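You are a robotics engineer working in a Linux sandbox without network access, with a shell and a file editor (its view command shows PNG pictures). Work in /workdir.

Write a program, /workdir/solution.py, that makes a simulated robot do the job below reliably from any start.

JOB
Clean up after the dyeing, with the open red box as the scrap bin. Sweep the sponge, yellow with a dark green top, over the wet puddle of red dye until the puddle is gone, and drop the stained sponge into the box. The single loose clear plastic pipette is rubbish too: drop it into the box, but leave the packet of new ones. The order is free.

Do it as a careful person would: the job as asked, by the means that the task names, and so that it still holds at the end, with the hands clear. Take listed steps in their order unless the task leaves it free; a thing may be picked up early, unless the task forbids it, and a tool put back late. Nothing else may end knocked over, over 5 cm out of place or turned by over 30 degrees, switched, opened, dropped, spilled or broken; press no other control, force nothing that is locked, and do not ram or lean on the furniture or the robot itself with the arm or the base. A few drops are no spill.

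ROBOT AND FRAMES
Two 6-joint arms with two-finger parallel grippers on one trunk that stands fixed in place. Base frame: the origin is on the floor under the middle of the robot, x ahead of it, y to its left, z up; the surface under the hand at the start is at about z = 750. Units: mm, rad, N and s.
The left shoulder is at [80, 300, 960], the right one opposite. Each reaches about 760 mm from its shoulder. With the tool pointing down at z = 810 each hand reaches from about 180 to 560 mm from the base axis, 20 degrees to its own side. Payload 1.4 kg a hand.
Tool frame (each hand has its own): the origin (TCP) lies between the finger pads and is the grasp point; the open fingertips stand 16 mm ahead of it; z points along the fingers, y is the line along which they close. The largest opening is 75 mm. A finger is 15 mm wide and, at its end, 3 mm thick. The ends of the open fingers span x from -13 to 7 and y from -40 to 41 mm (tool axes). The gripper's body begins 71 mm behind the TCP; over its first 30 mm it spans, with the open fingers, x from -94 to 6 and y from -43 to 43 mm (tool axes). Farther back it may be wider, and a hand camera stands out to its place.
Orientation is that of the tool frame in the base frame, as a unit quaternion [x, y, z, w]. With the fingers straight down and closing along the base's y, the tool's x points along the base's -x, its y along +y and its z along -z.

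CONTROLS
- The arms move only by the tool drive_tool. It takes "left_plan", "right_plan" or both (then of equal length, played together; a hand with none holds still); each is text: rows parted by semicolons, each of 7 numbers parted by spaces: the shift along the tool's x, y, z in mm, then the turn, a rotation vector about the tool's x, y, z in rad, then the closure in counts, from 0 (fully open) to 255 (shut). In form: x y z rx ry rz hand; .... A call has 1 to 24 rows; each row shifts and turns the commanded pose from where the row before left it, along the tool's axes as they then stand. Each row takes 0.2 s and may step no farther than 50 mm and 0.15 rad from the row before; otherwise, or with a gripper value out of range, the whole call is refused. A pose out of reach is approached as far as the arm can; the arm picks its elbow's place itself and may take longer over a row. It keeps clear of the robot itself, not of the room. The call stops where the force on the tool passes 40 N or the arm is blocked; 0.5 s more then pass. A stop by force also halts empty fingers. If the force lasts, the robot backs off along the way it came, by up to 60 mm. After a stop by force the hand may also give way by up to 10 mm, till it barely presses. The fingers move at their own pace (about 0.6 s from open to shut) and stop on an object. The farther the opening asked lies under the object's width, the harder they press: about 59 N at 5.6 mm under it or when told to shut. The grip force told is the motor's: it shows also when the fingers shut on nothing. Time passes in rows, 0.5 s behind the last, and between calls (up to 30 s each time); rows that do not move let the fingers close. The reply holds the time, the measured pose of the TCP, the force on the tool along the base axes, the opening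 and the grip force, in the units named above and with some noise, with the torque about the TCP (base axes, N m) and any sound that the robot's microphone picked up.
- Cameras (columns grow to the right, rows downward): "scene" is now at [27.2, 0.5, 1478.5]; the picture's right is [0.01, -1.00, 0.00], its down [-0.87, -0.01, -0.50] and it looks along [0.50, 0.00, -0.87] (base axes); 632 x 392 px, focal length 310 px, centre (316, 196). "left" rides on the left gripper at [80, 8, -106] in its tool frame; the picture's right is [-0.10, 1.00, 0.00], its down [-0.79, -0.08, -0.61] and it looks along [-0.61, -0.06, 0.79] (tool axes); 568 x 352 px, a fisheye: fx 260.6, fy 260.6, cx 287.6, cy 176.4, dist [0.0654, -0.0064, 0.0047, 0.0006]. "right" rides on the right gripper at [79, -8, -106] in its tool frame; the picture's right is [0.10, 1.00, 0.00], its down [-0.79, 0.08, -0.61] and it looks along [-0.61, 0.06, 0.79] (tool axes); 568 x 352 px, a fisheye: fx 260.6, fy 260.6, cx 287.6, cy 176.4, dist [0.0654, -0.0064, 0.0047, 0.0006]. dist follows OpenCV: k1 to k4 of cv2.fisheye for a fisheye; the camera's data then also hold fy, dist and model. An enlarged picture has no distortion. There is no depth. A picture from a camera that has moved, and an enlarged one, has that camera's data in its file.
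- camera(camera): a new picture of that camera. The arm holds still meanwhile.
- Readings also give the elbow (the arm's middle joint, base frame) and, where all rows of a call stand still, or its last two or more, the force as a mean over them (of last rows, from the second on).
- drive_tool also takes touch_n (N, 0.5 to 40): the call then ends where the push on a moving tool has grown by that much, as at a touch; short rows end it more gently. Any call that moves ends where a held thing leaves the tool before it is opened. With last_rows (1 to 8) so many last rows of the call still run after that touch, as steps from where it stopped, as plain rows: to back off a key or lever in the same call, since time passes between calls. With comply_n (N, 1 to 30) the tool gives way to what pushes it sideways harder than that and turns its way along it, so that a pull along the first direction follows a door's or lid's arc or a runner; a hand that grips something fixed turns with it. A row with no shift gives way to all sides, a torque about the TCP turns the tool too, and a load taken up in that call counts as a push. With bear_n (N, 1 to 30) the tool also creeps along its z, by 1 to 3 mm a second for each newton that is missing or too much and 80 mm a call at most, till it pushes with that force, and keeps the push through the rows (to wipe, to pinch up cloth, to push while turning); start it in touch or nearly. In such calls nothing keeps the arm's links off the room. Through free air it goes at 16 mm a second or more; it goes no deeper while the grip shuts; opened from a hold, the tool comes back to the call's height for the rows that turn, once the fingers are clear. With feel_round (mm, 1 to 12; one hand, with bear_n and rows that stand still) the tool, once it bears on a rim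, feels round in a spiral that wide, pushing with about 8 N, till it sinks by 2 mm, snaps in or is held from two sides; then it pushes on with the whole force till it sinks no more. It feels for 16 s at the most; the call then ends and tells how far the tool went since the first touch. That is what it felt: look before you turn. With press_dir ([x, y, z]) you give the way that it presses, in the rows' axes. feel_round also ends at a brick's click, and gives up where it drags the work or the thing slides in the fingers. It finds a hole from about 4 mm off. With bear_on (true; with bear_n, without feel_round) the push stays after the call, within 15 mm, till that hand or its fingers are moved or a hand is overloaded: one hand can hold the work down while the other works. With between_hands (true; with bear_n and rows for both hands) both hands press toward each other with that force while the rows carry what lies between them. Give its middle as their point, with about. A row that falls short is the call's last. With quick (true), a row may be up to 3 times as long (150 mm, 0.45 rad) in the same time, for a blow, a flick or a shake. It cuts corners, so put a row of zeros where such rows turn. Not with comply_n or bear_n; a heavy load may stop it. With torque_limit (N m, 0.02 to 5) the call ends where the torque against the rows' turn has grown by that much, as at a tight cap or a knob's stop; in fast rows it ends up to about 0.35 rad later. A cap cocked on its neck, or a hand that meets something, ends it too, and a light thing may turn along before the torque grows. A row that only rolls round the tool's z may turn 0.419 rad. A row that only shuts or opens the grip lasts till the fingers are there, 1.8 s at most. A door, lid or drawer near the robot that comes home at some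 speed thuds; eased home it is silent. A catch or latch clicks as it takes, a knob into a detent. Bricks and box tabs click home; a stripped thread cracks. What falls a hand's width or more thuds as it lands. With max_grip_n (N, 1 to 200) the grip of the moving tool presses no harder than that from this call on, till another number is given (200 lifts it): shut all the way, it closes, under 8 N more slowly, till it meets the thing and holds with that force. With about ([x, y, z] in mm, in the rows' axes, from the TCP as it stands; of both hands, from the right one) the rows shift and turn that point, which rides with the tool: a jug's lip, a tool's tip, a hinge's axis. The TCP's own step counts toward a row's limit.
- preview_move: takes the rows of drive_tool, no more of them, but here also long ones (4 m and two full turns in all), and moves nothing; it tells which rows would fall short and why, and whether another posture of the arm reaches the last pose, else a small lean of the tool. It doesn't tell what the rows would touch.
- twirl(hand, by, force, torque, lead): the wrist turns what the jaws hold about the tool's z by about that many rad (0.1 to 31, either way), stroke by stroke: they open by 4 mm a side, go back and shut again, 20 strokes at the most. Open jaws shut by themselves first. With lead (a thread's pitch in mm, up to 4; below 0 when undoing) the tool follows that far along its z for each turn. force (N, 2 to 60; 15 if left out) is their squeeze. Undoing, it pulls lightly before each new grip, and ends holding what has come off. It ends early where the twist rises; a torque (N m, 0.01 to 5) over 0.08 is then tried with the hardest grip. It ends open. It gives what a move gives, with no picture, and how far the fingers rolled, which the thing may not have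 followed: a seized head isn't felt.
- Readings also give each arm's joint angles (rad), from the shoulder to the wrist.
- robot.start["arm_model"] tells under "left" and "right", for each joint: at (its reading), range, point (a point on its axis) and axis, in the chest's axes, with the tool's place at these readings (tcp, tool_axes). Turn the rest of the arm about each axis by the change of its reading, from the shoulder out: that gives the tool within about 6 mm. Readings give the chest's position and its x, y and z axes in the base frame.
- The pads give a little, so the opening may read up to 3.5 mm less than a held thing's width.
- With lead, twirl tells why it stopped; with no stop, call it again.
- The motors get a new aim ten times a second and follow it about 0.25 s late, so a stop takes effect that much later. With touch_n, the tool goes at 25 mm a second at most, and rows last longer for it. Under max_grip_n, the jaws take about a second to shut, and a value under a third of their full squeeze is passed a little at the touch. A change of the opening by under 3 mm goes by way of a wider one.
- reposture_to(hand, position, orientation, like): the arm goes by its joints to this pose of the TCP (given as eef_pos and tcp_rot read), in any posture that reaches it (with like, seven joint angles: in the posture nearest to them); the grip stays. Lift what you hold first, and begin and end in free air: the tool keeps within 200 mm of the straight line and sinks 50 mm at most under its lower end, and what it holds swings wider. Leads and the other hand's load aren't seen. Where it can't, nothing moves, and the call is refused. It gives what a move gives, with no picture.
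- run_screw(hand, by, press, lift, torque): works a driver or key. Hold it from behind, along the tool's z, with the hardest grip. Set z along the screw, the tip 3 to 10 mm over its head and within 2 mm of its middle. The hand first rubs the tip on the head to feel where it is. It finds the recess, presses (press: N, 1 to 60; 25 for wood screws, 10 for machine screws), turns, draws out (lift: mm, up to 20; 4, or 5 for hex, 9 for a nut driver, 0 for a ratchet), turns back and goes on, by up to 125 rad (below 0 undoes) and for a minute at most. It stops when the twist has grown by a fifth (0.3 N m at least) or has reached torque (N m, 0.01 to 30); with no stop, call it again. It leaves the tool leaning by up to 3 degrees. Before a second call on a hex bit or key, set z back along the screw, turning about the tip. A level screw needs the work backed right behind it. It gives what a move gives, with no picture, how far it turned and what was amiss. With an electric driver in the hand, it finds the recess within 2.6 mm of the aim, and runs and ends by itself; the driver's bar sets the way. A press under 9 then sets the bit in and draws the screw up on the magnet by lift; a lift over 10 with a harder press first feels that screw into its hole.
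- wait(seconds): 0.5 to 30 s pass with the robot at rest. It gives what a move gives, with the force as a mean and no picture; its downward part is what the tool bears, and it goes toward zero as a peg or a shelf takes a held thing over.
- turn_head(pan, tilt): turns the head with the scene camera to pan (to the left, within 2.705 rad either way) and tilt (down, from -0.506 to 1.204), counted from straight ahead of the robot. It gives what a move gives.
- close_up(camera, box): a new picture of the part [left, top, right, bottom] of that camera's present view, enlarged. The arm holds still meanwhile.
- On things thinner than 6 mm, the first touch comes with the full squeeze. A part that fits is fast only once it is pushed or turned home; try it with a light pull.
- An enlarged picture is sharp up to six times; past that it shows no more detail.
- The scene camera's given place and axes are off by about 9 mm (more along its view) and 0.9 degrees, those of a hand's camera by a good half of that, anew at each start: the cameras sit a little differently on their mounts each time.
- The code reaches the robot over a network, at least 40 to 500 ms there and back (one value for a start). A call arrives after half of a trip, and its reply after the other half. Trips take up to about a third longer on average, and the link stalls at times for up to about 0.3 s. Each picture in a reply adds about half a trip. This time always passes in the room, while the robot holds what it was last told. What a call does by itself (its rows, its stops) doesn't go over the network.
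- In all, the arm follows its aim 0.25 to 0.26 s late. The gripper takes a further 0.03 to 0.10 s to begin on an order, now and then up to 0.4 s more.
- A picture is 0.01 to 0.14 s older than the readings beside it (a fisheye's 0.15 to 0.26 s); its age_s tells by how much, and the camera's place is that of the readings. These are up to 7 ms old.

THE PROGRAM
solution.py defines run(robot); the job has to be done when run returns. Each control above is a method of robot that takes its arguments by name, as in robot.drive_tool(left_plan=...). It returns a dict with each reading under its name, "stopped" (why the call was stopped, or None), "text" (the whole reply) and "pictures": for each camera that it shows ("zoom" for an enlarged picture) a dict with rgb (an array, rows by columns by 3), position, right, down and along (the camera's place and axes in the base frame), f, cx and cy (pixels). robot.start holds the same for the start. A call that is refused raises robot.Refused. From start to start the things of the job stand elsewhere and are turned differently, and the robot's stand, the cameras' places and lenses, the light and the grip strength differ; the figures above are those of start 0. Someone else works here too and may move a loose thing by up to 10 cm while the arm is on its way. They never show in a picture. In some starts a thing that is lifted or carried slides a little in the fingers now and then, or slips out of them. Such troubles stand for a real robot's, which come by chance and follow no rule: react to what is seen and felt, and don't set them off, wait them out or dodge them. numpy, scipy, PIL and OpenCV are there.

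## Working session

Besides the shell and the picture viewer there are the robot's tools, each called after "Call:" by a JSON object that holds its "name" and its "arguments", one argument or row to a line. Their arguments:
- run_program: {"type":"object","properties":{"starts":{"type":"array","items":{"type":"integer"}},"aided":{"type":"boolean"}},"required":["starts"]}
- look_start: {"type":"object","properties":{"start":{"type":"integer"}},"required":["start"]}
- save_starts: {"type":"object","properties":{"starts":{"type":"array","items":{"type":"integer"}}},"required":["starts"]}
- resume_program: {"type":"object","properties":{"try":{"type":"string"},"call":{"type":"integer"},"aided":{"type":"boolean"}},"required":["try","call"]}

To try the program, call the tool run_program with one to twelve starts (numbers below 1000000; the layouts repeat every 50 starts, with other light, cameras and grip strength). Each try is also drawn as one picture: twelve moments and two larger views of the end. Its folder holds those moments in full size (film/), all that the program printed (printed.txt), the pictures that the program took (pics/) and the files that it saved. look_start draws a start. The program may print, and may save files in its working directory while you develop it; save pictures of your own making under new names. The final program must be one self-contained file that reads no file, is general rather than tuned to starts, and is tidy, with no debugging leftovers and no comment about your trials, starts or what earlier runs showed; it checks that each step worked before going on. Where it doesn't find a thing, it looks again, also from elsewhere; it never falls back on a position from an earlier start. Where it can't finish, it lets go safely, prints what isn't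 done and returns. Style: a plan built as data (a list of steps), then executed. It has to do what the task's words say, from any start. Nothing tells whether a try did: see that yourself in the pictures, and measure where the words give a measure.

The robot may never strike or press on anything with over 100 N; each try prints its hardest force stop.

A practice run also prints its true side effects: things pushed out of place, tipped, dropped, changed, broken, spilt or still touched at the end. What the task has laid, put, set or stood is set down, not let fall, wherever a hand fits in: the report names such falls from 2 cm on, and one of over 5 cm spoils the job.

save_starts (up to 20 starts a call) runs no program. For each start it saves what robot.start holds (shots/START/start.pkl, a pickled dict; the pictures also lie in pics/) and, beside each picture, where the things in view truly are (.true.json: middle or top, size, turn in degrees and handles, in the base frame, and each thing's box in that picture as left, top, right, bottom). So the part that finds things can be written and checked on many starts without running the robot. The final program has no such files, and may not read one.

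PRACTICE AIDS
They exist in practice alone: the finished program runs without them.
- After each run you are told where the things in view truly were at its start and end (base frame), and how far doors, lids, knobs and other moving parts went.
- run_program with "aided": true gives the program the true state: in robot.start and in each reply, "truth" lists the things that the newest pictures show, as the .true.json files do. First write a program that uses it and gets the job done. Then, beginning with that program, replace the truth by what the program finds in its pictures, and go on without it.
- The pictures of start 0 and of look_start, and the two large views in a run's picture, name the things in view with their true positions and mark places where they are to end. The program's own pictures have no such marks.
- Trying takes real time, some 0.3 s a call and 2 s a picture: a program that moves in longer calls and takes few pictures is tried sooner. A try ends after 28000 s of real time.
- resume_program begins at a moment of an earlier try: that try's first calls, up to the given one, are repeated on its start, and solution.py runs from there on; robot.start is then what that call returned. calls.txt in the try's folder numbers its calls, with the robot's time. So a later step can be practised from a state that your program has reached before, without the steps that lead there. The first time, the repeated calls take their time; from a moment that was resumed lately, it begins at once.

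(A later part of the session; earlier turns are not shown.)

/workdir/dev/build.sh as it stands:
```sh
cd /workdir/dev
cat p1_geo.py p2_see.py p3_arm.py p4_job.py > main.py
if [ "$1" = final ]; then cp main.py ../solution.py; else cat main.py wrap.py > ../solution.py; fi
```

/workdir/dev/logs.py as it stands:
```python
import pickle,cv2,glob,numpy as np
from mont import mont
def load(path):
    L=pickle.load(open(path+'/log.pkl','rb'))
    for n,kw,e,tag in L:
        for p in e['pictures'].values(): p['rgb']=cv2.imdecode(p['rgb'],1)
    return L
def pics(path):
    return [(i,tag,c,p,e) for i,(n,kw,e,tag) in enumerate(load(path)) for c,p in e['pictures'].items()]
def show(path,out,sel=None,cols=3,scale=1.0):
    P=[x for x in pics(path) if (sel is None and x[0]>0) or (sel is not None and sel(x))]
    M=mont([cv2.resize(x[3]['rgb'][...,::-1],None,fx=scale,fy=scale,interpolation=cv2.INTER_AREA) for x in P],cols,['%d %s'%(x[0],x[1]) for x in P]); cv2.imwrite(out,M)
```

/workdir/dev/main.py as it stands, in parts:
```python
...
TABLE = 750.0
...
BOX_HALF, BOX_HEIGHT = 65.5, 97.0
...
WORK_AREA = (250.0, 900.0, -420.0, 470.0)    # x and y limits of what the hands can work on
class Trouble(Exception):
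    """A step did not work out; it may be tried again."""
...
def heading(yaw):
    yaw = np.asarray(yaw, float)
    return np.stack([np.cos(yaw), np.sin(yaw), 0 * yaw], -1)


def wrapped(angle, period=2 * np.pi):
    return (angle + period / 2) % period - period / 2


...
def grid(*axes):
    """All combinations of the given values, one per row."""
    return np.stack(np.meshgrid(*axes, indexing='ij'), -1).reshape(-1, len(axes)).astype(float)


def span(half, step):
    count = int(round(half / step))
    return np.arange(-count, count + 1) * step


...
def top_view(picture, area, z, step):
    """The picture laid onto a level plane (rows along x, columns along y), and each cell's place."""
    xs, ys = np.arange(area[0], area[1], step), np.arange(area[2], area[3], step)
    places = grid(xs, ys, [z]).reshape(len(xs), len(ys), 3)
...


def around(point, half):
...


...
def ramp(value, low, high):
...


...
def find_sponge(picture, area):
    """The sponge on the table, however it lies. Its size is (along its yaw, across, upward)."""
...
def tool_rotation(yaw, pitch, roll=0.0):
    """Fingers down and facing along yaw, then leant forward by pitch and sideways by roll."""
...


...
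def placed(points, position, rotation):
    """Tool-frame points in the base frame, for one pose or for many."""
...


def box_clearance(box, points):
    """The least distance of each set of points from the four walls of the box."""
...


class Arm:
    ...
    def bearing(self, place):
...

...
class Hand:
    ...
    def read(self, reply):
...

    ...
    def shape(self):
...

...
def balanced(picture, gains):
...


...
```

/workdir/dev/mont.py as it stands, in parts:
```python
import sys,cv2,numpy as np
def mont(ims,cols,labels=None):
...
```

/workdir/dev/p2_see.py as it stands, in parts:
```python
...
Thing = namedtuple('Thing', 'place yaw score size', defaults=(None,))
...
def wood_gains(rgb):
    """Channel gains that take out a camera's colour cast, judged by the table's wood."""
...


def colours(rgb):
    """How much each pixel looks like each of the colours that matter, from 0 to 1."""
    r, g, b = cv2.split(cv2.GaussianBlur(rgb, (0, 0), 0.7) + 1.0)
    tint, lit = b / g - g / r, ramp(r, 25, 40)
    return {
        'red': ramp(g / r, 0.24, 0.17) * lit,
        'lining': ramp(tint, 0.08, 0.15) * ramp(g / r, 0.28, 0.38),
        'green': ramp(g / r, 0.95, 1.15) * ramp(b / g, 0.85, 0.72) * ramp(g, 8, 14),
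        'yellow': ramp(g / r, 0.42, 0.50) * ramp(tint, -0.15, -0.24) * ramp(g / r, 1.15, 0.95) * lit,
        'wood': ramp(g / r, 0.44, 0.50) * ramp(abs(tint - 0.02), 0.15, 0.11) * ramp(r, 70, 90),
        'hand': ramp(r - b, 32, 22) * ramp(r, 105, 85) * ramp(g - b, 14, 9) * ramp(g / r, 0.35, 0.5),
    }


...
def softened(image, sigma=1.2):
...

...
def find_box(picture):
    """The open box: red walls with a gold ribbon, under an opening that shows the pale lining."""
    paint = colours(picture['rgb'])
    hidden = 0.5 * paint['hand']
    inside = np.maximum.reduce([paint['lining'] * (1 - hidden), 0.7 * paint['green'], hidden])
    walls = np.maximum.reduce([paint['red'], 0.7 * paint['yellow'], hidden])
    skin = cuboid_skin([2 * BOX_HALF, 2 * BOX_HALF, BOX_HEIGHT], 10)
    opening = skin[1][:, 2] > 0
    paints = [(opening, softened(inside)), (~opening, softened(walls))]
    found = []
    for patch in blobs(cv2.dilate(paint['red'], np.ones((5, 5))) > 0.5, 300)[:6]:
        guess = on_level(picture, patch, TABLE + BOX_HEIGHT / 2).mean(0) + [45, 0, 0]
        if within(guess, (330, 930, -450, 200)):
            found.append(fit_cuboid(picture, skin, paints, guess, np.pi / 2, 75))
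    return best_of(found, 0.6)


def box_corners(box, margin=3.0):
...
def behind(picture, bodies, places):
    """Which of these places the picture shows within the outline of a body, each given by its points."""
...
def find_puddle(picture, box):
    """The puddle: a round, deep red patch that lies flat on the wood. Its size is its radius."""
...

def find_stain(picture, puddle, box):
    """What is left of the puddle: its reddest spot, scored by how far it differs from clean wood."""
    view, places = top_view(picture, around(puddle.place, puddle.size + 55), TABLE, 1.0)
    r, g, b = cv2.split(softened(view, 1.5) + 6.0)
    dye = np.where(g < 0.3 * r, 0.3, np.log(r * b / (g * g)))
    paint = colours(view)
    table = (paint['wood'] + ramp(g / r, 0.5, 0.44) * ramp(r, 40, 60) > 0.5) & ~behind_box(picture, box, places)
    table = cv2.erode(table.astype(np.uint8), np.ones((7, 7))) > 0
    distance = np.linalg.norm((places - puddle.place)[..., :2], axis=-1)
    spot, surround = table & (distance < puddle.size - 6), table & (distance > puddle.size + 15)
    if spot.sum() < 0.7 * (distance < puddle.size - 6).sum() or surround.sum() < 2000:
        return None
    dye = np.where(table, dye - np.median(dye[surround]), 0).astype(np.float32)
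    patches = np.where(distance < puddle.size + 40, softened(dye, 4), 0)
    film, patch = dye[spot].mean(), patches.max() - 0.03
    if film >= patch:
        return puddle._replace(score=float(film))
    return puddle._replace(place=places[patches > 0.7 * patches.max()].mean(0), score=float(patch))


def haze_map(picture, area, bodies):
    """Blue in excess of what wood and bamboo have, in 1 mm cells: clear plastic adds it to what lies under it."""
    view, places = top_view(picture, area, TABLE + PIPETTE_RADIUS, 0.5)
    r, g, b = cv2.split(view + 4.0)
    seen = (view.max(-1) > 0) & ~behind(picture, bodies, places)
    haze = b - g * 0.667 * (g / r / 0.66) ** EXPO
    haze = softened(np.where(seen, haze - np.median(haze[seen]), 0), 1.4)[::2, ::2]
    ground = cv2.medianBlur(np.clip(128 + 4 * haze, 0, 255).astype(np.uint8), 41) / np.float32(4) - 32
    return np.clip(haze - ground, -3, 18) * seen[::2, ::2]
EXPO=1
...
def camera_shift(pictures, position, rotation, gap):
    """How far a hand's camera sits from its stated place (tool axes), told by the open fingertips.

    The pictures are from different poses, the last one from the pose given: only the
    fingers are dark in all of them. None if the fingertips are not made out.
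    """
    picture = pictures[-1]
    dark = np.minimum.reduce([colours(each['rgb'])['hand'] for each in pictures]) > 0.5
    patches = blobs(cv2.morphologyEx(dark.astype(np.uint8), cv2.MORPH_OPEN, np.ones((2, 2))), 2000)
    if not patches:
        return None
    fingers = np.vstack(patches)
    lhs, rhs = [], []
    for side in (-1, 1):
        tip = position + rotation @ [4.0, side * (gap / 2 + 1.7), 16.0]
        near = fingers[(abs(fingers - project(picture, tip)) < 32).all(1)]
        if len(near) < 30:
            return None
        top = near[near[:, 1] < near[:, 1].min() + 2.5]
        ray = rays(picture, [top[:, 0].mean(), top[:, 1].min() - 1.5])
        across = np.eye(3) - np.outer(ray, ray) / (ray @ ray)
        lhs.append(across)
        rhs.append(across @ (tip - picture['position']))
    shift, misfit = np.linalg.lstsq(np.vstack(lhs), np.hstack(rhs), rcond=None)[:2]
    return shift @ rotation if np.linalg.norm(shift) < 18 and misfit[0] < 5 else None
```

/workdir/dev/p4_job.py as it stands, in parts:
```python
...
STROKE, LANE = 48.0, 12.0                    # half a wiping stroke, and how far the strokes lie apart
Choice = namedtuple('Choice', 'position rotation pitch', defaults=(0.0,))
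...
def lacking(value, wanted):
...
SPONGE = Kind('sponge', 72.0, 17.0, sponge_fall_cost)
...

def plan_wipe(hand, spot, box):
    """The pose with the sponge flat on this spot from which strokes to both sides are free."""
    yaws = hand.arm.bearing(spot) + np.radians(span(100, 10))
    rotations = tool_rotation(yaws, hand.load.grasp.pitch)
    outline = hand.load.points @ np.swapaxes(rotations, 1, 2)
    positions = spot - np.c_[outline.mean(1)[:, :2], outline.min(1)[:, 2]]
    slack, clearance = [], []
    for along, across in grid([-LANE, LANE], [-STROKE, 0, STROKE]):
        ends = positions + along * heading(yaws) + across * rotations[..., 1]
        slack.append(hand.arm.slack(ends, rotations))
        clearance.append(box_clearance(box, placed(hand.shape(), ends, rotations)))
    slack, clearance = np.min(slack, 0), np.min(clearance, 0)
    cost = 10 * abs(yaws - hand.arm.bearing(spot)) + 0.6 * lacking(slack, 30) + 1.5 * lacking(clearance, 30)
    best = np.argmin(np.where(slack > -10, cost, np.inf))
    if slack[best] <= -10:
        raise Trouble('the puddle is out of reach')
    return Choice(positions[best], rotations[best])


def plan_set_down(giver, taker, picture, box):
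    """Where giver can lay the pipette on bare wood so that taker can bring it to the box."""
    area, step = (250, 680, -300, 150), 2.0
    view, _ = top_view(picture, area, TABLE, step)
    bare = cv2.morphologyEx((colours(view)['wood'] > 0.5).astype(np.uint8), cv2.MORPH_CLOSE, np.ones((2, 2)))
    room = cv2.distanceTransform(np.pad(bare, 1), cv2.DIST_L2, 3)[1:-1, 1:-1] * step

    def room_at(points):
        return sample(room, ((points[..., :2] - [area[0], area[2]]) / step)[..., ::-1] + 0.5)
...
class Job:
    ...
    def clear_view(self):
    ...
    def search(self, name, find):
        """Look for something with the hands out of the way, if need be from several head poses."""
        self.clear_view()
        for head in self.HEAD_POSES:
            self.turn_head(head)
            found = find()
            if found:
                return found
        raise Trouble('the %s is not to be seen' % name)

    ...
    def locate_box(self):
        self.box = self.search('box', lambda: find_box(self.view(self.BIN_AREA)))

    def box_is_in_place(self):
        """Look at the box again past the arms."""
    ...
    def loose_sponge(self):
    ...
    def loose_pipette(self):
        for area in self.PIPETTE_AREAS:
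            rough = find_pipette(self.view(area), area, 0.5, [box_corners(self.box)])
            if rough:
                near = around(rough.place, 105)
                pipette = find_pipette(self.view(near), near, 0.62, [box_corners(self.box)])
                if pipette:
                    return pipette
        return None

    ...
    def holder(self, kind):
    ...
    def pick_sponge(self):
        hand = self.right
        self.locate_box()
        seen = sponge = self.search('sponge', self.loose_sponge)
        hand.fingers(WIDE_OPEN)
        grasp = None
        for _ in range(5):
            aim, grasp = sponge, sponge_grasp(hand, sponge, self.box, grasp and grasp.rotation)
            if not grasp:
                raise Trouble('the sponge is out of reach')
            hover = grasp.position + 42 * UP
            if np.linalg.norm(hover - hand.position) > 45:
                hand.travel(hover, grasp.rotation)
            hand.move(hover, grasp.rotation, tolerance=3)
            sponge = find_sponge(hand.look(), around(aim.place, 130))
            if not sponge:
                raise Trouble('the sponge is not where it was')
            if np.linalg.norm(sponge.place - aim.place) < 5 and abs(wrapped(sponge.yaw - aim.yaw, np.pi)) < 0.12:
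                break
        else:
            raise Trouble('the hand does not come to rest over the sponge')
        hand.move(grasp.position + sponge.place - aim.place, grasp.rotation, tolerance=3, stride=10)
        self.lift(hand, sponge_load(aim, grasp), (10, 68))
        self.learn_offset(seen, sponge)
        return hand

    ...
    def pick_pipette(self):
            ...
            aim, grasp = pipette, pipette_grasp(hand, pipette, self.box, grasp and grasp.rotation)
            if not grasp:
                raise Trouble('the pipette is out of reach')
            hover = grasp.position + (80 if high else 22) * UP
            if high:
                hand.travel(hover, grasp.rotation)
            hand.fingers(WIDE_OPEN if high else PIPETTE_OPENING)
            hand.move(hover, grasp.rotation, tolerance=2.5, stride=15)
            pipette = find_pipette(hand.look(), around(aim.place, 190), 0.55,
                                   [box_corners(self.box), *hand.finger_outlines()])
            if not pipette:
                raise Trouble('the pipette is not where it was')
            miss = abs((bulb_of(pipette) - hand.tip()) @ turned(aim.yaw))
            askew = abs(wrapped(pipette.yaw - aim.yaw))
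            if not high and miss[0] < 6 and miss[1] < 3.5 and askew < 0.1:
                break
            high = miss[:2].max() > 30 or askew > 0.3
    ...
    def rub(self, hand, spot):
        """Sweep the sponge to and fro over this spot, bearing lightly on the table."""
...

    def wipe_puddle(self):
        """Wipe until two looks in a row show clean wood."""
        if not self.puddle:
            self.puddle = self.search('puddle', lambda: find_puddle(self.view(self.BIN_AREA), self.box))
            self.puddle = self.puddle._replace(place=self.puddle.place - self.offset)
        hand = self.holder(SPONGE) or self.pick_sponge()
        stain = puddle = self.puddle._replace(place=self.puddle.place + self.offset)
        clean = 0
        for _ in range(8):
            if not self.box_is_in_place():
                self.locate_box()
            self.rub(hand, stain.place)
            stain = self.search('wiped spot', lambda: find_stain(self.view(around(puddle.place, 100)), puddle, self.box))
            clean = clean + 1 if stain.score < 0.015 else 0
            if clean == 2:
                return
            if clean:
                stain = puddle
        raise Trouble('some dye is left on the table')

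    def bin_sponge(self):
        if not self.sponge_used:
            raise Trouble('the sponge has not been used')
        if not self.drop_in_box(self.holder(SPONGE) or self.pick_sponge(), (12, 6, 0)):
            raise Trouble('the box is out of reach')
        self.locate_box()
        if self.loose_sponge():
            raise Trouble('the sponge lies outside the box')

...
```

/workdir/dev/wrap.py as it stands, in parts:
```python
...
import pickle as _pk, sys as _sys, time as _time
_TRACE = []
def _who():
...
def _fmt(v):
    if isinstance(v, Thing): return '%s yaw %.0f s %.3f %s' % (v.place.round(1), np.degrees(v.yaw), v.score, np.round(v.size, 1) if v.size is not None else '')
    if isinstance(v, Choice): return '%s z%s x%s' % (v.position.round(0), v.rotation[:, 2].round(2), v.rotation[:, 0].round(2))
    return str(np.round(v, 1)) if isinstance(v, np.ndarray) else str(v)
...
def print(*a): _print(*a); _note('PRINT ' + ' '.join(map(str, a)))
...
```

```bash
cd /workdir/dev; cp p2_see.py out/p2_old.py; python - <<'E'
s=open('p2_see.py').read()
s=s.replace("haze = b - g * 0.667 * (g / r / 0.66) ** EXPO","haze = b - 0.82 * g * np.sqrt(g / r)").replace("EXPO=1\n\n","\n")
a=s.index('def find_stain'); b=s.index('def haze_map')
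s=s[:a]+'''Stain = namedtuple('Stain', 'place strength map')


def find_stain(picture, puddle, box):
    """How much redder than clean wood the puddle's place is, and where most. None if it is hidden."""
    view, places = top_view(picture, around(puddle.place, puddle.size + 55), TABLE, 0.5)
    view = softened(view, 2)
    r, g, b = cv2.split(view + 6.0)
    dye = np.where(g < 0.3 * r, 0.3, np.log(r * b / (g * g)))
    table = colours(view)['wood'] + ramp(g / r, 0.5, 0.44) * ramp(r, 40, 60) > 0.5
    table = cv2.morphologyEx(table.astype(np.uint8), cv2.MORPH_CLOSE, np.ones((15, 15))) > 0
    table &= ~behind(picture, [box_corners(box, 12)], places)
    distance = np.linalg.norm((places - puddle.place)[..., :2], axis=-1)
    spot, surround = distance < puddle.size, table & (distance > puddle.size + 15)
    if table[spot].mean() < 0.6 or surround.sum() < 8000:
        return None
    dye = softened(np.where(table, dye - np.median(dye[surround]), 0).astype(np.float32), 12)
    reddest = spot & (dye > dye[spot].max() - 0.01)
    return Stain(places[reddest].mean(0), float(dye[spot].max()), dye[distance < puddle.size + 25])


'''+s[b:]
s=s.replace("""        'lining': ramp(tint, 0.08, 0.15) * ramp(g / r, 0.28, 0.38),""","""        'lining': np.maximum(ramp(tint, 0.08, 0.15) * ramp(g / r, 0.28, 0.38), ramp(b / r, 0.6, 0.7)),""")
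s=s.replace("0.7 * paint['green'], hidden])","0.7 * paint['green'], 0.6 * paint['yellow'], hidden])")
s=s.replace("""    dark = np.minimum.reduce([colours(each['rgb'])['hand'] for each in pictures]) > 0.5
""","""    reds = [softened(each['rgb'][..., 0], 0.7) for each in pictures]
    dark = np.all([red < 0.3 * np.percentile(red, 92) for red in reds], 0)
""")
open('p2_see.py','w').write(s)

s=open('p4_job.py').read()
a=s.index('def plan_wipe'); b=s.index('def plan_set_down')
s=s[:a]+'''def plan_wipe(hand, spot, box):
    """The pose with the sponge flat over this spot from which strokes to both sides are free."""
    turn, ahead, aside = grid(np.radians(span(100, 10)), span(16, 8), span(24, 12)).T
    yaws = hand.arm.bearing(spot) + turn
    rotations = tool_rotation(yaws, hand.load.grasp.pitch)
    outline = hand.load.points @ np.swapaxes(rotations, 1, 2)
    middles = spot - np.c_[outline.mean(1)[:, :2], outline.min(1)[:, 2]]
    middles += ahead[:, None] * heading(yaws) + aside[:, None] * rotations[..., 1]
    slack, clearance = [], []
    for along, across in grid([-LANE, LANE], [-STROKE, 0, STROKE]):
        ends = middles + along * heading(yaws) + across * rotations[..., 1]
        slack.append(hand.arm.slack(ends, rotations))
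        clearance.append(box_clearance(box, placed(hand.shape(), ends, rotations)))
    slack, clearance = np.min(slack, 0), np.min(clearance, 0)
    cost = 10 * abs(turn) + abs(ahead) + 0.7 * abs(aside) + 0.6 * lacking(slack, 30) + 2 * lacking(clearance, 30)
    best = np.argmin(np.where(slack > -10, cost, np.inf))
    if slack[best] <= -10:
        raise Trouble('the puddle is out of reach')
    return Choice(middles[best], rotations[best])


'''+s[b:]
a=s.index('    def wipe_puddle'); b=s.index('    def bin_sponge')
s=s[:a]+'''    def wipe_puddle(self):
        """Wipe until the wood looks clean and a further round changes nothing."""
        if not self.puddle:
            self.puddle = self.search('puddle', lambda: find_puddle(self.view(self.BIN_AREA), self.box))
            self.puddle = self.puddle._replace(place=self.puddle.place - self.offset)
        hand = self.holder(SPONGE) or self.pick_sponge()
        puddle = self.puddle._replace(place=self.puddle.place + self.offset)
        aim, before = puddle.place, None
        for _ in range(6):
            if not self.box_is_in_place():
                self.locate_box()
            self.rub(hand, aim)
            stain = self.search('wiped spot', lambda: find_stain(self.view(around(puddle.place, 100)), puddle, self.box))
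            if before and stain.strength < 0.06 and (before.map - stain.map).max() < 0.012:
                return
            aim, before = (puddle.place + stain.place) / 2, stain
        raise Trouble('some dye is left on the table')

'''+s[b:]
s=s.replace("find_box(self.view(self.BIN_AREA))","find_box(self.view(self.BIN_AREA, BOX_HEIGHT))")
s=s.replace("area, 0.5, [box","area, 0.55, [box").replace("near, 0.62, [box","near, 0.66, [box").replace("around(aim.place, 190), 0.55,","around(aim.place, 190), 0.62,")
s=s.replace("""        self.locate_box()
        if self.loose_sponge():""","""        self.clear_view()
        if self.loose_sponge():""")
open('p4_job.py','w').write(s)
s=open('wrap.py').read()
s=s.replace("    if isinstance(v, Choice)","""    if isinstance(v, Stain):
        global _last
        d = (_last - v.map).max() if _last is not None and _last.shape == v.map.shape else -1; _last = v.map
        return '%s strength %.3f mean %.3f change %.3f' % (v.place.round(0), v.strength, v.map.mean(), d)
    if isinstance(v, Choice)""").replace("_TRACE = []","_TRACE = []; _last = None")
open('wrap.py','w').write(s)
E
sh build.sh; cat > t1.py <<'E'
import pickle,json
from logs import *
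import main
from main import *
old={}; exec(open('p1_geo.py').read()+open('out/p2_old.py').read(),old)
def bal(p): return balanced(p,wood_gains(p['rgb']))
A=[];S=[];n=[0,0]
for s in range(36):
    d=pickle.load(open(f'../shots/{s}/start.pkl','rb'))
    T={t['name']:t for t in json.load(open(f'../shots/{s}/pics/000_scene.true.json'))['things']}
    p=bal(d['pictures']['scene']); b=find_box(p); b0=old['find_box'](p); S.append([b.score,b0.score,np.linalg.norm(b.place-b0.place)])
    for side in ('left','right'):
        a=([bal(d['pictures'][side])],np.array(d[side+'_eef_pos']),Rotation.from_quat(d[side+'_tcp_rot']).as_matrix(),75.2)
        c,c0=camera_shift(*a),old['camera_shift'](*a)
        if c is None or c0 is None: print(s,side,c,c0)
        else: A.append(c-c0)
A=np.array(A); print(len(A),A.mean(0).round(1),A.std(0).round(1),abs(A).max(0).round(1)); S=np.array(S); print(S.min(0),S.mean(0),S.max(0))
for r in ('008_start9','008_start0'):
  L=load('../runs/'+r)
  for side,i in (('left',4),('right',6)):
    g=wood_gains(L[0][2]['pictures'][side]['rgb']); e=L[i-1][2]
    print(r,side,camera_shift([balanced(L[k][2]['pictures'][side],g) for k in (0,i)],np.array(e[side+'_eef_pos']),Rotation.from_quat(e[side+'_tcp_rot']).as_matrix(),75.2))
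g=wood_gains(L[0][2]['pictures']['scene']['rgb']); last=None
for i in (77,94,110):
    st=find_stain(balanced(L[i][2]['pictures']['zoom'],g),Thing(np.array([433,-182,750.]),0,1,33.5),Thing(np.array([591,-107,798.5]),0.26,1))
    print(st.place.round(),st.strength,None if last is None else (last-st.map).max()); last=st.map
E
python t1.py
```

```text
1 left None None
1 right None [ 0.74909273 -5.8350148   4.22819251]
3 right None [-2.9971105   3.57532405 11.09725557]
7 left None [-6.04155603 -5.68556944  4.06910039]
9 right [ 0.19923126 -1.13679962 -3.40046642] None
10 left None [ 8.40362608 -1.35981309  3.41578205]
17 left [-9.11555741  3.02600932  2.19920173] None
25 left None None
27 left None [ 4.03599456 -1.95054589 -4.01575993]
63 [-1.  -0.2 -0.8] [1.6 0.5 2.6] [11.7  2.6 15.9]
[0.74830604 0.69743165 0.        ] [0.83076393 0.79579195 2.27472414] [ 0.91852708  0.91778543 14.08418467]
008_start9 left [ 1.40081117 -1.02229736 -5.48263375]
008_start9 right [ 0.40636916 -0.19826904 -3.57950978]
008_start0 left [-6.88830144  4.08334484  2.70328018]
008_start0 right [-4.74044693  3.95155226 10.68446806]
[ 448. -181.  750.] 0.032249320298433304 None
[ 459. -189.  750.] 0.018474234268069267 0.025314778
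[ 448. -185.  750.] 0.01719629019498825 0.0029346347
```

```bash
cd /workdir/dev; cat > t1.py <<'E'
import pickle,json
from main import *
old={}; exec(open('p1_geo.py').read()+open('out/p2_old.py').read(),old)
def bal(p): return balanced(p,wood_gains(p['rgb']))
for s in range(36):
    d=pickle.load(open(f'../shots/{s}/start.pkl','rb'))
    T={t['name']:t for t in json.load(open(f'../shots/{s}/pics/000_scene.true.json'))['things']}
    p=bal(d['pictures']['scene']); b=find_box(p); b0=old['find_box'](p)
    if np.linalg.norm(b.place-b0.place)>4:
        sp=find_sponge(p,WORK_AREA); e=sp.place-T['sponge']['centre']
        print(s,*[('%.2f'%x.score,(x.place-T['gift box']['centre']-e)[:2].round().tolist(),round(np.degrees(wrapped(x.yaw-np.radians(T['gift box']['yaw']),np.pi/2)))) for x in (b,b0)])
E
python t1.py
```

```text
9 ('0.78', [2.0, 14.0], 23) ('0.70', [-4.0, 3.0], 9)
22 ('0.79', [0.0, 8.0], 13) ('0.73', [-5.0, -5.0], 12)
31 ('0.85', [-2.0, -0.0], 2) ('0.80', [-4.0, -5.0], 2)
34 ('0.79', [-1.0, 3.0], 7) ('0.71', [-8.0, -7.0], 10)
35 ('0.86', [-0.0, 2.0], 8) ('0.80', [-2.0, -2.0], 8)
```

Call:
{"name": "run_program", "arguments": {
  "starts": [9,1,12,33],
  "aided": true
}}

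```text
start 9: the program ran to its end; ended at 210 s after 130 calls; force stops 0; side effects: none; picture: runs/009_start9/film.png
truly, at the start (base frame, mm): sponge middle [460.0, -115.0, 766.0]; gift box middle [749.0, -130.0, 798.0], turned 144.0 degrees; pipette middle [594.0, 212.0, 758.0], turned 33.0 degrees; spice mould middle [525.0, 375.0, 760.0], turned -90.0 degrees; place mat middle [577.0, 249.0, 751.0], turned -90.0 degrees; square glass middle [610.0, 301.0, 780.0], turned -93.0 degrees; wooden wick holder middle [598.0, 235.0, 752.0], turned 38.0 degrees; paper cup middle [642.0, 389.0, 796.0], turned 108.0 degrees; melting pot middle [588.0, 118.0, 773.0], turned -89.0 degrees; long candle wick middle [682.0, 284.0, 757.0], turned -85.0 degrees; short candle wick middle [780.0, -304.0, 756.0], turned 0.0 degrees; short candle wick middle [780.0, -330.0, 756.0], turned 3.0 degrees; short candle wick middle [780.0, -355.0, 756.0], turned 6.0 degrees; paper towel middle [521.0, 644.0, 751.0], its own corners [[412.0, 533.0, 754.0], [628.0, 531.0, 753.0], [630.0, 756.0, 757.0], [414.0, 758.0, 754.0]], 100% lying open; paper towel middle [531.0, 655.0, 750.0], its own corners [[471.0, 512.0, 750.0], [677.0, 602.0, 750.0], [591.0, 799.0, 752.0], [385.0, 709.0, 748.0]], 100% lying open; wooden wick holder middle [790.0, -415.0, 751.0], turned -2.0 degrees
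truly, at the end (base frame, mm): sponge middle [460.0, -115.0, 766.0]; gift box middle [760.0, -130.0, 799.0], turned 144.0 degrees; pipette middle [765.0, -124.0, 761.0], turned 6.0 degrees; spice mould middle [525.0, 375.0, 760.0], turned -90.0 degrees; paper towel middle [521.0, 644.0, 751.0], its own corners [[412.0, 533.0, 754.0], [628.0, 531.0, 753.0], [630.0, 756.0, 757.0], [414.0, 758.0, 754.0]], 100% lying open; paper towel middle [531.0, 655.0, 750.0], its own corners [[471.0, 512.0, 750.0], [677.0, 602.0, 750.0], [591.0, 799.0, 752.0], [385.0, 709.0, 748.0]], 100% lying open; paper cup middle [642.0, 389.0, 796.0], turned 108.0 degrees; square glass middle [610.0, 300.0, 780.0], turned -92.0 degrees; place mat middle [577.0, 249.0, 751.0], turned -90.0 degrees; fragrance bottle cap middle [667.0, 454.0, 806.0], turned -98.0 degrees; fragrance bottle middle [667.0, 454.0, 780.0], turned -98.0 degrees; wooden wick holder middle [599.0, 235.0, 752.0], turned 38.0 degrees
find the box: done
drop the pipette into the box: done
move the hands clear: done
wipe up the puddle: the sponge is not where it was
wipe up the puddle: the sponge is not where it was
wipe up the puddle: the sponge is not where it was
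wipe up the puddle: the sponge is not where it was
wipe up the puddle: the sponge is not where it was
wipe up the puddle: NOT DONE
drop the sponge into the box: the sponge has not been used
drop the sponge into the box: the sponge has not been used
drop the sponge into the box: the sponge has not been used
drop the sponge into the box: the sponge has not been used
drop the sponge into the box: the sponge has not been used
drop the sponge into the box: NOT DONE
move the hands clear: done

start 1: the program ran to its end; ended at 231 s after 126 calls; force stops 0; side effects: none; picture: runs/009_start1/film.png
truly, at the start (base frame, mm): sponge middle [453.0, -155.0, 766.0]; gift box middle [641.0, -118.0, 798.0], turned 111.0 degrees; pipette middle [544.0, 162.0, 758.0], turned 33.0 degrees; spice mould middle [475.0, 325.0, 760.0], turned -90.0 degrees; square glass middle [560.0, 251.0, 780.0], turned -93.0 degrees; place mat middle [527.0, 199.0, 751.0], turned -90.0 degrees; paper cup middle [592.0, 339.0, 796.0], turned 108.0 degrees; wooden wick holder middle [548.0, 185.0, 752.0], turned 38.0 degrees; long candle wick middle [632.0, 234.0, 757.0], turned -85.0 degrees; melting pot middle [538.0, 68.0, 773.0], turned -89.0 degrees; paper towel middle [471.0, 594.0, 751.0], its own corners [[362.0, 483.0, 754.0], [578.0, 481.0, 753.0], [580.0, 706.0, 757.0], [364.0, 708.0, 754.0]], 100% lying open; short candle wick middle [730.0, -354.0, 756.0], turned 0.0 degrees; paper towel middle [481.0, 605.0, 750.0], its own corners [[421.0, 462.0, 750.0], [627.0, 552.0, 750.0], [541.0, 749.0, 752.0], [335.0, 659.0, 748.0]], 100% lying open; short candle wick middle [730.0, -380.0, 756.0], turned 3.0 degrees; short candle wick middle [730.0, -405.0, 756.0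], turned 6.0 degrees; leaf mould middle [758.0, 315.0, 755.0], turned -50.0 degrees
truly, at the end (base frame, mm): sponge middle [653.0, -128.0, 777.0]; gift box middle [641.0, -118.0, 798.0], turned 112.0 degrees; pipette middle [651.0, -115.0, 761.0], turned -29.0 degrees; spice mould middle [475.0, 325.0, 760.0], turned -90.0 degrees; paper towel middle [471.0, 594.0, 751.0], its own corners [[362.0, 483.0, 754.0], [578.0, 481.0, 753.0], [580.0, 706.0, 757.0], [364.0, 708.0, 754.0]], 100% lying open; paper towel middle [481.0, 605.0, 750.0], its own corners [[421.0, 462.0, 750.0], [627.0, 552.0, 750.0], [541.0, 749.0, 752.0], [335.0, 659.0, 748.0]], 100% lying open; paper cup middle [592.0, 339.0, 796.0], turned 108.0 degrees; fragrance bottle cap middle [617.0, 404.0, 806.0], turned -98.0 degrees; square glass middle [560.0, 251.0, 780.0], turned -93.0 degrees; fragrance bottle middle [617.0, 404.0, 780.0], turned -98.0 degrees; place mat middle [527.0, 199.0, 751.0], turned -90.0 degrees; wooden wick holder middle [549.0, 181.0, 752.0], turned 39.0 degrees; long candle wick middle [632.0, 234.0, 757.0], turned -85.0 degrees
find the box: done
drop the pipette into the box: done
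move the hands clear: done
wipe up the puddle: done
drop the sponge into the box: done
move the hands clear: done

start 12: the program ran to its end; ended at 269 s after 151 calls; force stops 0; side effects: none; picture: runs/009_start12/film.png
truly, at the start (base frame, mm): sponge middle [535.0, -144.0, 766.0]; gift box middle [734.0, -212.0, 798.0], turned -164.0 degrees; pipette middle [594.0, 162.0, 758.0], turned 33.0 degrees; spice mould middle [525.0, 325.0, 760.0], turned -90.0 degrees; square glass middle [610.0, 251.0, 780.0], turned -93.0 degrees; place mat middle [577.0, 199.0, 751.0], turned -90.0 degrees; paper cup middle [642.0, 339.0, 796.0], turned 108.0 degrees; wooden wick holder middle [598.0, 185.0, 752.0], turned 38.0 degrees; fragrance bottle cap middle [667.0, 404.0, 806.0], turned -98.0 degrees; fragrance bottle middle [667.0, 404.0, 780.0], turned -98.0 degrees; long candle wick middle [682.0, 234.0, 757.0], turned -85.0 degrees; melting pot middle [588.0, 68.0, 773.0], turned -89.0 degrees; paper towel middle [521.0, 594.0, 751.0], its own corners [[412.0, 483.0, 754.0], [628.0, 481.0, 753.0], [630.0, 706.0, 757.0], [414.0, 708.0, 754.0]], 100% lying open; paper towel middle [531.0, 605.0, 750.0], its own corners [[471.0, 462.0, 750.0], [677.0, 552.0, 750.0], [591.0, 749.0, 752.0], [385.0, 659.0, 748.0]], 100% lying open; short candle wick middle [780.0, -380.0, 756.0], turned 3.0 degrees; short candle wick middle [780.0, -405.0, 756.0], turned 6.0 degrees
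truly, at the end (base frame, mm): sponge middle [741.0, -226.0, 777.0]; gift box middle [734.0, -212.0, 799.0], turned -164.0 degrees; pipette middle [739.0, -215.0, 761.0], turned -31.0 degrees; spice mould middle [525.0, 324.0, 760.0], turned -90.0 degrees; paper towel middle [521.0, 594.0, 751.0], its own corners [[412.0, 483.0, 754.0], [628.0, 481.0, 753.0], [630.0, 706.0, 757.0], [414.0, 708.0, 754.0]], 100% lying open; paper towel middle [531.0, 605.0, 750.0], its own corners [[471.0, 462.0, 750.0], [677.0, 552.0, 750.0], [591.0, 749.0, 752.0], [385.0, 659.0, 748.0]], 100% lying open; paper cup middle [642.0, 338.0, 796.0], turned 108.0 degrees; fragrance bottle cap middle [667.0, 403.0, 806.0], turned -98.0 degrees; square glass middle [610.0, 249.0, 780.0], turned -92.0 degrees; fragrance bottle middle [667.0, 403.0, 780.0], turned -98.0 degrees; place mat middle [579.0, 198.0, 751.0], turned -90.0 degrees
find the box: done
drop the pipette into the box: done
move the hands clear: done
wipe up the puddle: done
drop the sponge into the box: done
move the hands clear: done

start 33: the program ran to its end; ended at 276 s after 135 calls; force stops 0; side effects: none; picture: runs/009_start33/film.png
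truly, at the start (base frame, mm): sponge middle [331.0, -90.0, 766.0]; gift box middle [487.0, -79.0, 798.0], turned -4.0 degrees; pipette middle [494.0, 212.0, 758.0], turned 33.0 degrees; spice mould middle [425.0, 375.0, 760.0], turned -90.0 degrees; square glass middle [510.0, 301.0, 780.0], turned -93.0 degrees; place mat middle [477.0, 249.0, 751.0], turned -90.0 degrees; wooden wick holder middle [498.0, 235.0, 752.0], turned 38.0 degrees; paper cup middle [542.0, 389.0, 796.0], turned 108.0 degrees; long candle wick middle [582.0, 284.0, 757.0], turned -85.0 degrees; melting pot middle [488.0, 118.0, 773.0], turned -89.0 degrees; fragrance bottle cap middle [567.0, 454.0, 806.0], turned -98.0 degrees; fragrance bottle middle [567.0, 454.0, 780.0], turned -98.0 degrees; short candle wick middle [680.0, -304.0, 756.0], turned 0.0 degrees; short candle wick middle [680.0, -330.0, 756.0], turned 3.0 degrees; short candle wick middle [680.0, -355.0, 756.0], turned 6.0 degrees; taper candle middle [713.0, 197.0, 962.0], turned -90.0 degrees
truly, at the end (base frame, mm): sponge middle [481.0, -80.0, 778.0]; gift box middle [487.0, -79.0, 798.0], turned -4.0 degrees; pipette middle [497.0, -81.0, 761.0], turned -53.0 degrees; spice mould middle [424.0, 379.0, 760.0], turned -91.0 degrees; paper towel middle [421.0, 644.0, 751.0], its own corners [[312.0, 533.0, 754.0], [528.0, 531.0, 753.0], [530.0, 756.0, 757.0], [314.0, 758.0, 754.0]], 100% lying open; paper cup middle [541.0, 392.0, 796.0], turned 108.0 degrees; paper towel middle [431.0, 655.0, 750.0], its own corners [[371.0, 512.0, 750.0], [577.0, 602.0, 750.0], [491.0, 799.0, 752.0], [285.0, 709.0, 748.0]], 100% lying open; square glass middle [509.0, 303.0, 780.0], turned -93.0 degrees; fragrance bottle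 cap middle [567.0, 457.0, 806.0], turned -98.0 degrees; place mat middle [476.0, 253.0, 751.0], turned -90.0 degrees; fragrance bottle middle [567.0, 457.0, 780.0], turned -98.0 degrees; wooden wick holder middle [498.0, 238.0, 752.0], turned 38.0 degrees; long candle wick middle [581.0, 287.0, 757.0], turned -85.0 degrees; candle tin middle [650.0, -530.0, 773.0], turned -90.0 degrees; melting pot middle [487.0, 123.0, 773.0], turned -89.0 degrees; short candle wick middle [680.0, -355.0, 756.0], turned 6.0 degrees
find the box: done
drop the pipette into the box: done
move the hands clear: done
wipe up the puddle: done
drop the sponge into the box: done
move the hands clear: done
```

```bash
cd /workdir/runs; for s in 1 12 33; do echo == $s; grep -E "camera_shift|LET GO|truth|stain|STOP|find_pipette|find_box|find_sponge" 009_start$s/trace.txt | grep -v "find_pipette None" | sed 's/  */ /g; s/find_//; s/ 798.5//; s/ 756.3//; s/\[90. 60. 32.\]//' | cut -c1-110; done; echo == 9; sed 's/  */ /g' 009_start9/trace.txt | cut -c1-120 | sed -n '1,4p;22,48p'
cd ../dev; python -c "
from logs import *
from main import *
L=load('../runs/009_start9'); g=wood_gains(L[0][2]['pictures']['right']['rgb'])
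x=[x for x in pics('../runs/009_start9') if x[1]=='pick_sponge'][0]; p=balanced(x[3],g); pa=colours(p['rgb'])
cv2.imwrite('out/a.png',mont([x[3]['rgb'][...,::-1],(np.dstack([pa['hand'],pa['green'],pa['yellow']])*255).astype(np.uint8)],2)); print(p['rgb'][110:200:15,284].round())
"
```

```text
== 1
4 t4 camera_shift None
6 t6 camera_shift None
8 t9 camera_shift None
11 t13 camera_shift [-0.4 -6.9 2.8]
12 t13 box [ 632.4 -127.6] yaw 22 s 0.915 
13 t13 box [ 633. -127.5] yaw 22 s 0.915 
14 t13 pipette [530.8 156.5] yaw 34 s 0.859 
15 t13 pipette [530.8 156.5] yaw 33 s 0.911 
22 t26 pipette [554.7 166.3] yaw 35 s 0.845 
26 t31 pipette [552.1 165.2] yaw 35 s 0.900 
35 t48 box [ 653.8 -119.5] yaw 22 s 0.884 
40 t54 LET GO pipette at [614. -97. 875.] gap 11.7 planned pts [ 656. -118. 917.]
42 t54 truth pipette [649.0, -108.0, 894.0] gift box [641.0, -118.0, 798.0]
48 t65 box [ 654.3 -119.3] yaw 22 s 0.912 
53 t65 box [ 653.6 -118.8] yaw 22 s 0.912 
54 t65 sponge [ 461.7 -158.6 766. ] yaw 114 s 0.893 
58 t80 sponge [ 451.9 -156.8 766. ] yaw 116 s 0.833 
61 t82 sponge [ 453.2 -157. 766. ] yaw 117 s 0.831 
66 t92 box [ 645.1 -117.1] yaw 22 s 0.777 
81 t132 stain [ 491. -278. 750.] strength 0.052 mean 0.016 change -1.000
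82 t132 box [ 645.3 -117.9] yaw 22 s 0.944 
96 t171 stain [ 490. -282. 750.] strength 0.013 mean 0.001 change 0.046
97 t171 box [ 645.4 -117.4] yaw 22 s 0.942 
111 t208 stain [ 490. -282. 750.] strength 0.013 mean 0.001 change 0.004
114 t214 box [ 644.8 -117.3] yaw 22 s 0.842 
118 t220 LET GO sponge at [ 635. -122. 857.] gap 26.1 planned pts [ 645. -119. 849.]
120 t220 truth sponge [642.0, -122.0, 846.0] gift box [641.0, -118.0, 798.0]
125 t229 sponge [ 683. -127.3 766. ] yaw 14 s 0.588 
126 t229 sponge None
== 12
4 t4 camera_shift [-6.9 0.6 7.8]
6 t7 camera_shift [-6.7 5. 1.1]
7 t7 box [ 718.4 -211.5] yaw 14 s 0.867 
8 t7 box [ 719. -211.4] yaw 14 s 0.867 
9 t7 pipette [586. 162.2] yaw 32 s 0.882 
10 t7 pipette [586. 162.2] yaw 33 s 0.920 
16 t18 pipette [593.6 159.9] yaw 32 s 0.753 
20 t23 pipette [592.2 159.9] yaw 32 s 0.840 
29 t39 box [ 724.9 -213.5] yaw 14 s 0.868 
34 t51 LET GO pipette at [445. -62. 768.] gap 11.9 planned pts [509. -62. 759.]
36 t51 truth pipette [507.0, -63.0, 757.0] gift box [734.0, -212.0, 798.0]
43 t63 box [ 724.6 -213.7] yaw 14 s 0.868 
45 t63 pipette [502. -62.7] yaw 1 s 0.920 
46 t63 pipette [502. -62.7] yaw 1 s 0.930 
50 t74 pipette [505.4 -66.3] yaw 3 s 0.871 
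54 t78 pipette [509.2 -63.8] yaw 2 s 0.897 
62 t92 box [ 732.5 -216.2] yaw 15 s 0.793 
64 t95 LET GO pipette at [ 700. -190. 865.] gap 11.6 planned pts [ 744. -216. 902.]
66 t95 truth pipette [743.0, -219.0, 907.0] gift box [734.0, -212.0, 798.0]
72 t104 box [ 731.8 -214.8] yaw 14 s 0.867 
77 t104 box [ 731.9 -215.] yaw 14 s 0.867 
78 t104 sponge [ 534.6 -146. 766. ] yaw 20 s 0.876 
83 t118 sponge [ 535.5 -145.2 766. ] yaw 22 s 0.906 
89 t129 box [ 764.4 -258.6] yaw 66 s 0.626 
91 t134 box [ 733.3 -213.9] yaw 14 s 0.867 
106 t172 stain [ 546. -269. 750.] strength 0.028 mean 0.005 change -1.000
107 t172 box [ 733.3 -215.3] yaw 14 s 0.904 
122 t212 stain [ 551. -279. 750.] strength 0.012 mean -0.000 change 0.018
123 t212 box [ 733.3 -215.3] yaw 14 s 0.904 
137 t250 stain [ 551. -278. 750.] strength 0.012 mean -0.000 change 0.003
141 t256 box [ 732.6 -215.5] yaw 14 s 0.794 
142 t259 LET GO sponge at [ 722. -212. 868.] gap 22.4 planned pts [ 734. -211. 863.]
144 t259 truth sponge [737.0, -211.0, 862.0] gift box [734.0, -212.0, 799.0]
150 t268 sponge None
151 t268 sponge None
== 33
4 t4 camera_shift [-6.9 7.1 4.2]
6 t7 camera_shift [-10.2 -0.9 -1.9]
7 t7 box [490. -67.2] yaw -3 s 0.886 
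8 t7 box [490. -67.3] yaw -3 s 0.886 
9 t7 pipette [496.1 221.4] yaw 34 s 0.924 
10 t7 pipette [496.1 221.4] yaw 34 s 0.943 
14 t17 pipette [495.6 208.4] yaw 39 s 0.819 
17 t22 pipette [492.9 212.2] yaw 39 s 0.888 
21 t26 pipette [494.5 215.3] yaw 39 s 0.839 
30 t44 box [488.6 -74.5] yaw -4 s 0.818 
32 t47 LET GO pipette at [459. -40. 866.] gap 11.7 planned pts [491. -84. 897.]
34 t47 truth pipette [495.0, -90.0, 889.0] gift box [487.0, -79.0, 798.0]
40 t57 box [488.4 -73.6] yaw -3 s 0.885 
45 t57 box [488.5 -73.4] yaw -3 s 0.885 
46 t57 sponge [332. -87.4 766. ] yaw 81 s 0.958 
49 t71 sponge [328.7 -82.6 766. ] yaw 77 s 0.979 
51 t73 sponge [328.1 -82.8 766. ] yaw 76 s 0.980 
55 t82 box [485. -69.2] yaw 87 s 0.615 
71 t123 stain [ 414. -205. 750.] strength 0.168 mean 0.015 change -1.000
72 t123 box [484.8 -69.] yaw -3 s 0.894 
88 t168 stain [ 471. -229. 750.] strength 0.113 mean 0.005 change 0.177
89 t168 box [484.8 -69.1] yaw -3 s 0.894 
104 t211 stain [ 466. -227. 750.] strength 0.017 mean 0.002 change 0.099
105 t211 box [484.8 -69.] yaw -3 s 0.892 
121 t255 stain [ 441. -220. 750.] strength 0.013 mean 0.001 change 0.005
124 t261 box [485.4 -68.8] yaw -3 s 0.774 
126 t264 LET GO sponge at [477. -70. 850.] gap 25.3 planned pts [484. -70. 838.]
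128 t264 truth sponge [484.0, -76.0, 833.0] gift box [487.0, -79.0, 798.0]
134 t274 sponge [499.3 -76. 795. ] yaw 81 s 0.743 [60. 32. 90.]
135 t274 sponge [500.2 -76.3 795. ] yaw 80 s 0.733 [60. 32. 90.]
== 9
4 t4 camera_shift [ 0.9 -1.1 -5.2]
6 t8 camera_shift [ 0. -0.3 -2.8]
7 t8 find_box [ 761.1 -118.4 798.5] yaw 55 s 0.849 
7 t8 PRINT find the box: done
47 t68 find_pipette [524.6 -41.4 756.3] yaw 346 s 0.921 
47 t68 plan_grasp [464. -26. 766.] z[ 0.15 -0.04 -0.99] x[-0.96 0.24 -0.16]
47 t68 plan_grasp [464. -26. 766.] z[ 0.15 -0.04 -0.99] x[-0.96 0.24 -0.16]
50 t79 find_pipette [520.7 -24.5 756.3] yaw 343 s 0.830 
50 t79 plan_grasp [461. -7. 766.] z[ 0.15 -0.04 -0.99] x[-0.95 0.28 -0.16]
53 t83 find_pipette [517.8 -27.5 756.3] yaw 344 s 0.816 
57 t92 plan_drop [ 708. -131. 866.] z[ 0.82 0.06 -0.57] x[-0.55 -0.15 -0.82]
61 t97 find_box [ 759.8 -118.5 798.5] yaw 56 s 0.786 
63 t102 find_box [ 756.6 -118.2 798.5] yaw 56 s 0.848 
63 t102 plan_drop [ 711. -127. 878.] z[ 0.87 0.06 -0.49] x[-0.48 -0.13 -0.87]
66 t109 find_box [ 760.3 -118.9 798.5] yaw 56 s 0.791 
68 t112 LET GO pipette at [ 710. -127. 874.] gap 11.7 planned pts [ 757. -118. 916.]
70 t112 truth pipette [758.0, -118.0, 894.0] gift box [760.0, -130.0, 798.0]
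76 t123 find_box [ 756.7 -118.3 798.5] yaw 56 s 0.851 
77 t123 find_pipette None
78 t123 find_pipette None
79 t123 find_pipette None
79 t123 PRINT drop the pipette into the box: done
79 t123 PRINT move the hands clear: done
80 t123 find_puddle [ 539.5 -220.5 750. ] yaw 0 s 1110.000 31.8
81 t123 find_box [ 756.6 -118.4 798.5] yaw 56 s 0.850 
82 t123 find_sponge [ 458.4 -107.4 766. ] yaw 159 s 0.879 [90. 60. 32.]
83 t130 plan_grasp [ 451. -105. 777.] z[ 0.33 -0.13 -0.93] x[-0.87 0.34 -0.36]
89 t139 find_sponge None
89 t139 PRINT wipe up the puddle: the sponge is not where it was
92 t145 find_box [ 756.5 -118.4 798.5] yaw 56 s 0.850 
93 t145 find_sponge [ 458.5 -107.6 766. ] yaw 159 s 0.882 [90. 60. 32.]
[[ 30.  36.   9.]
 [ 44.  48.  17.]
 [ 54.  59.  25.]
 [ 64.  66.  29.]
 [ 70.  66.  30.]
 [240. 135.  64.]]
```

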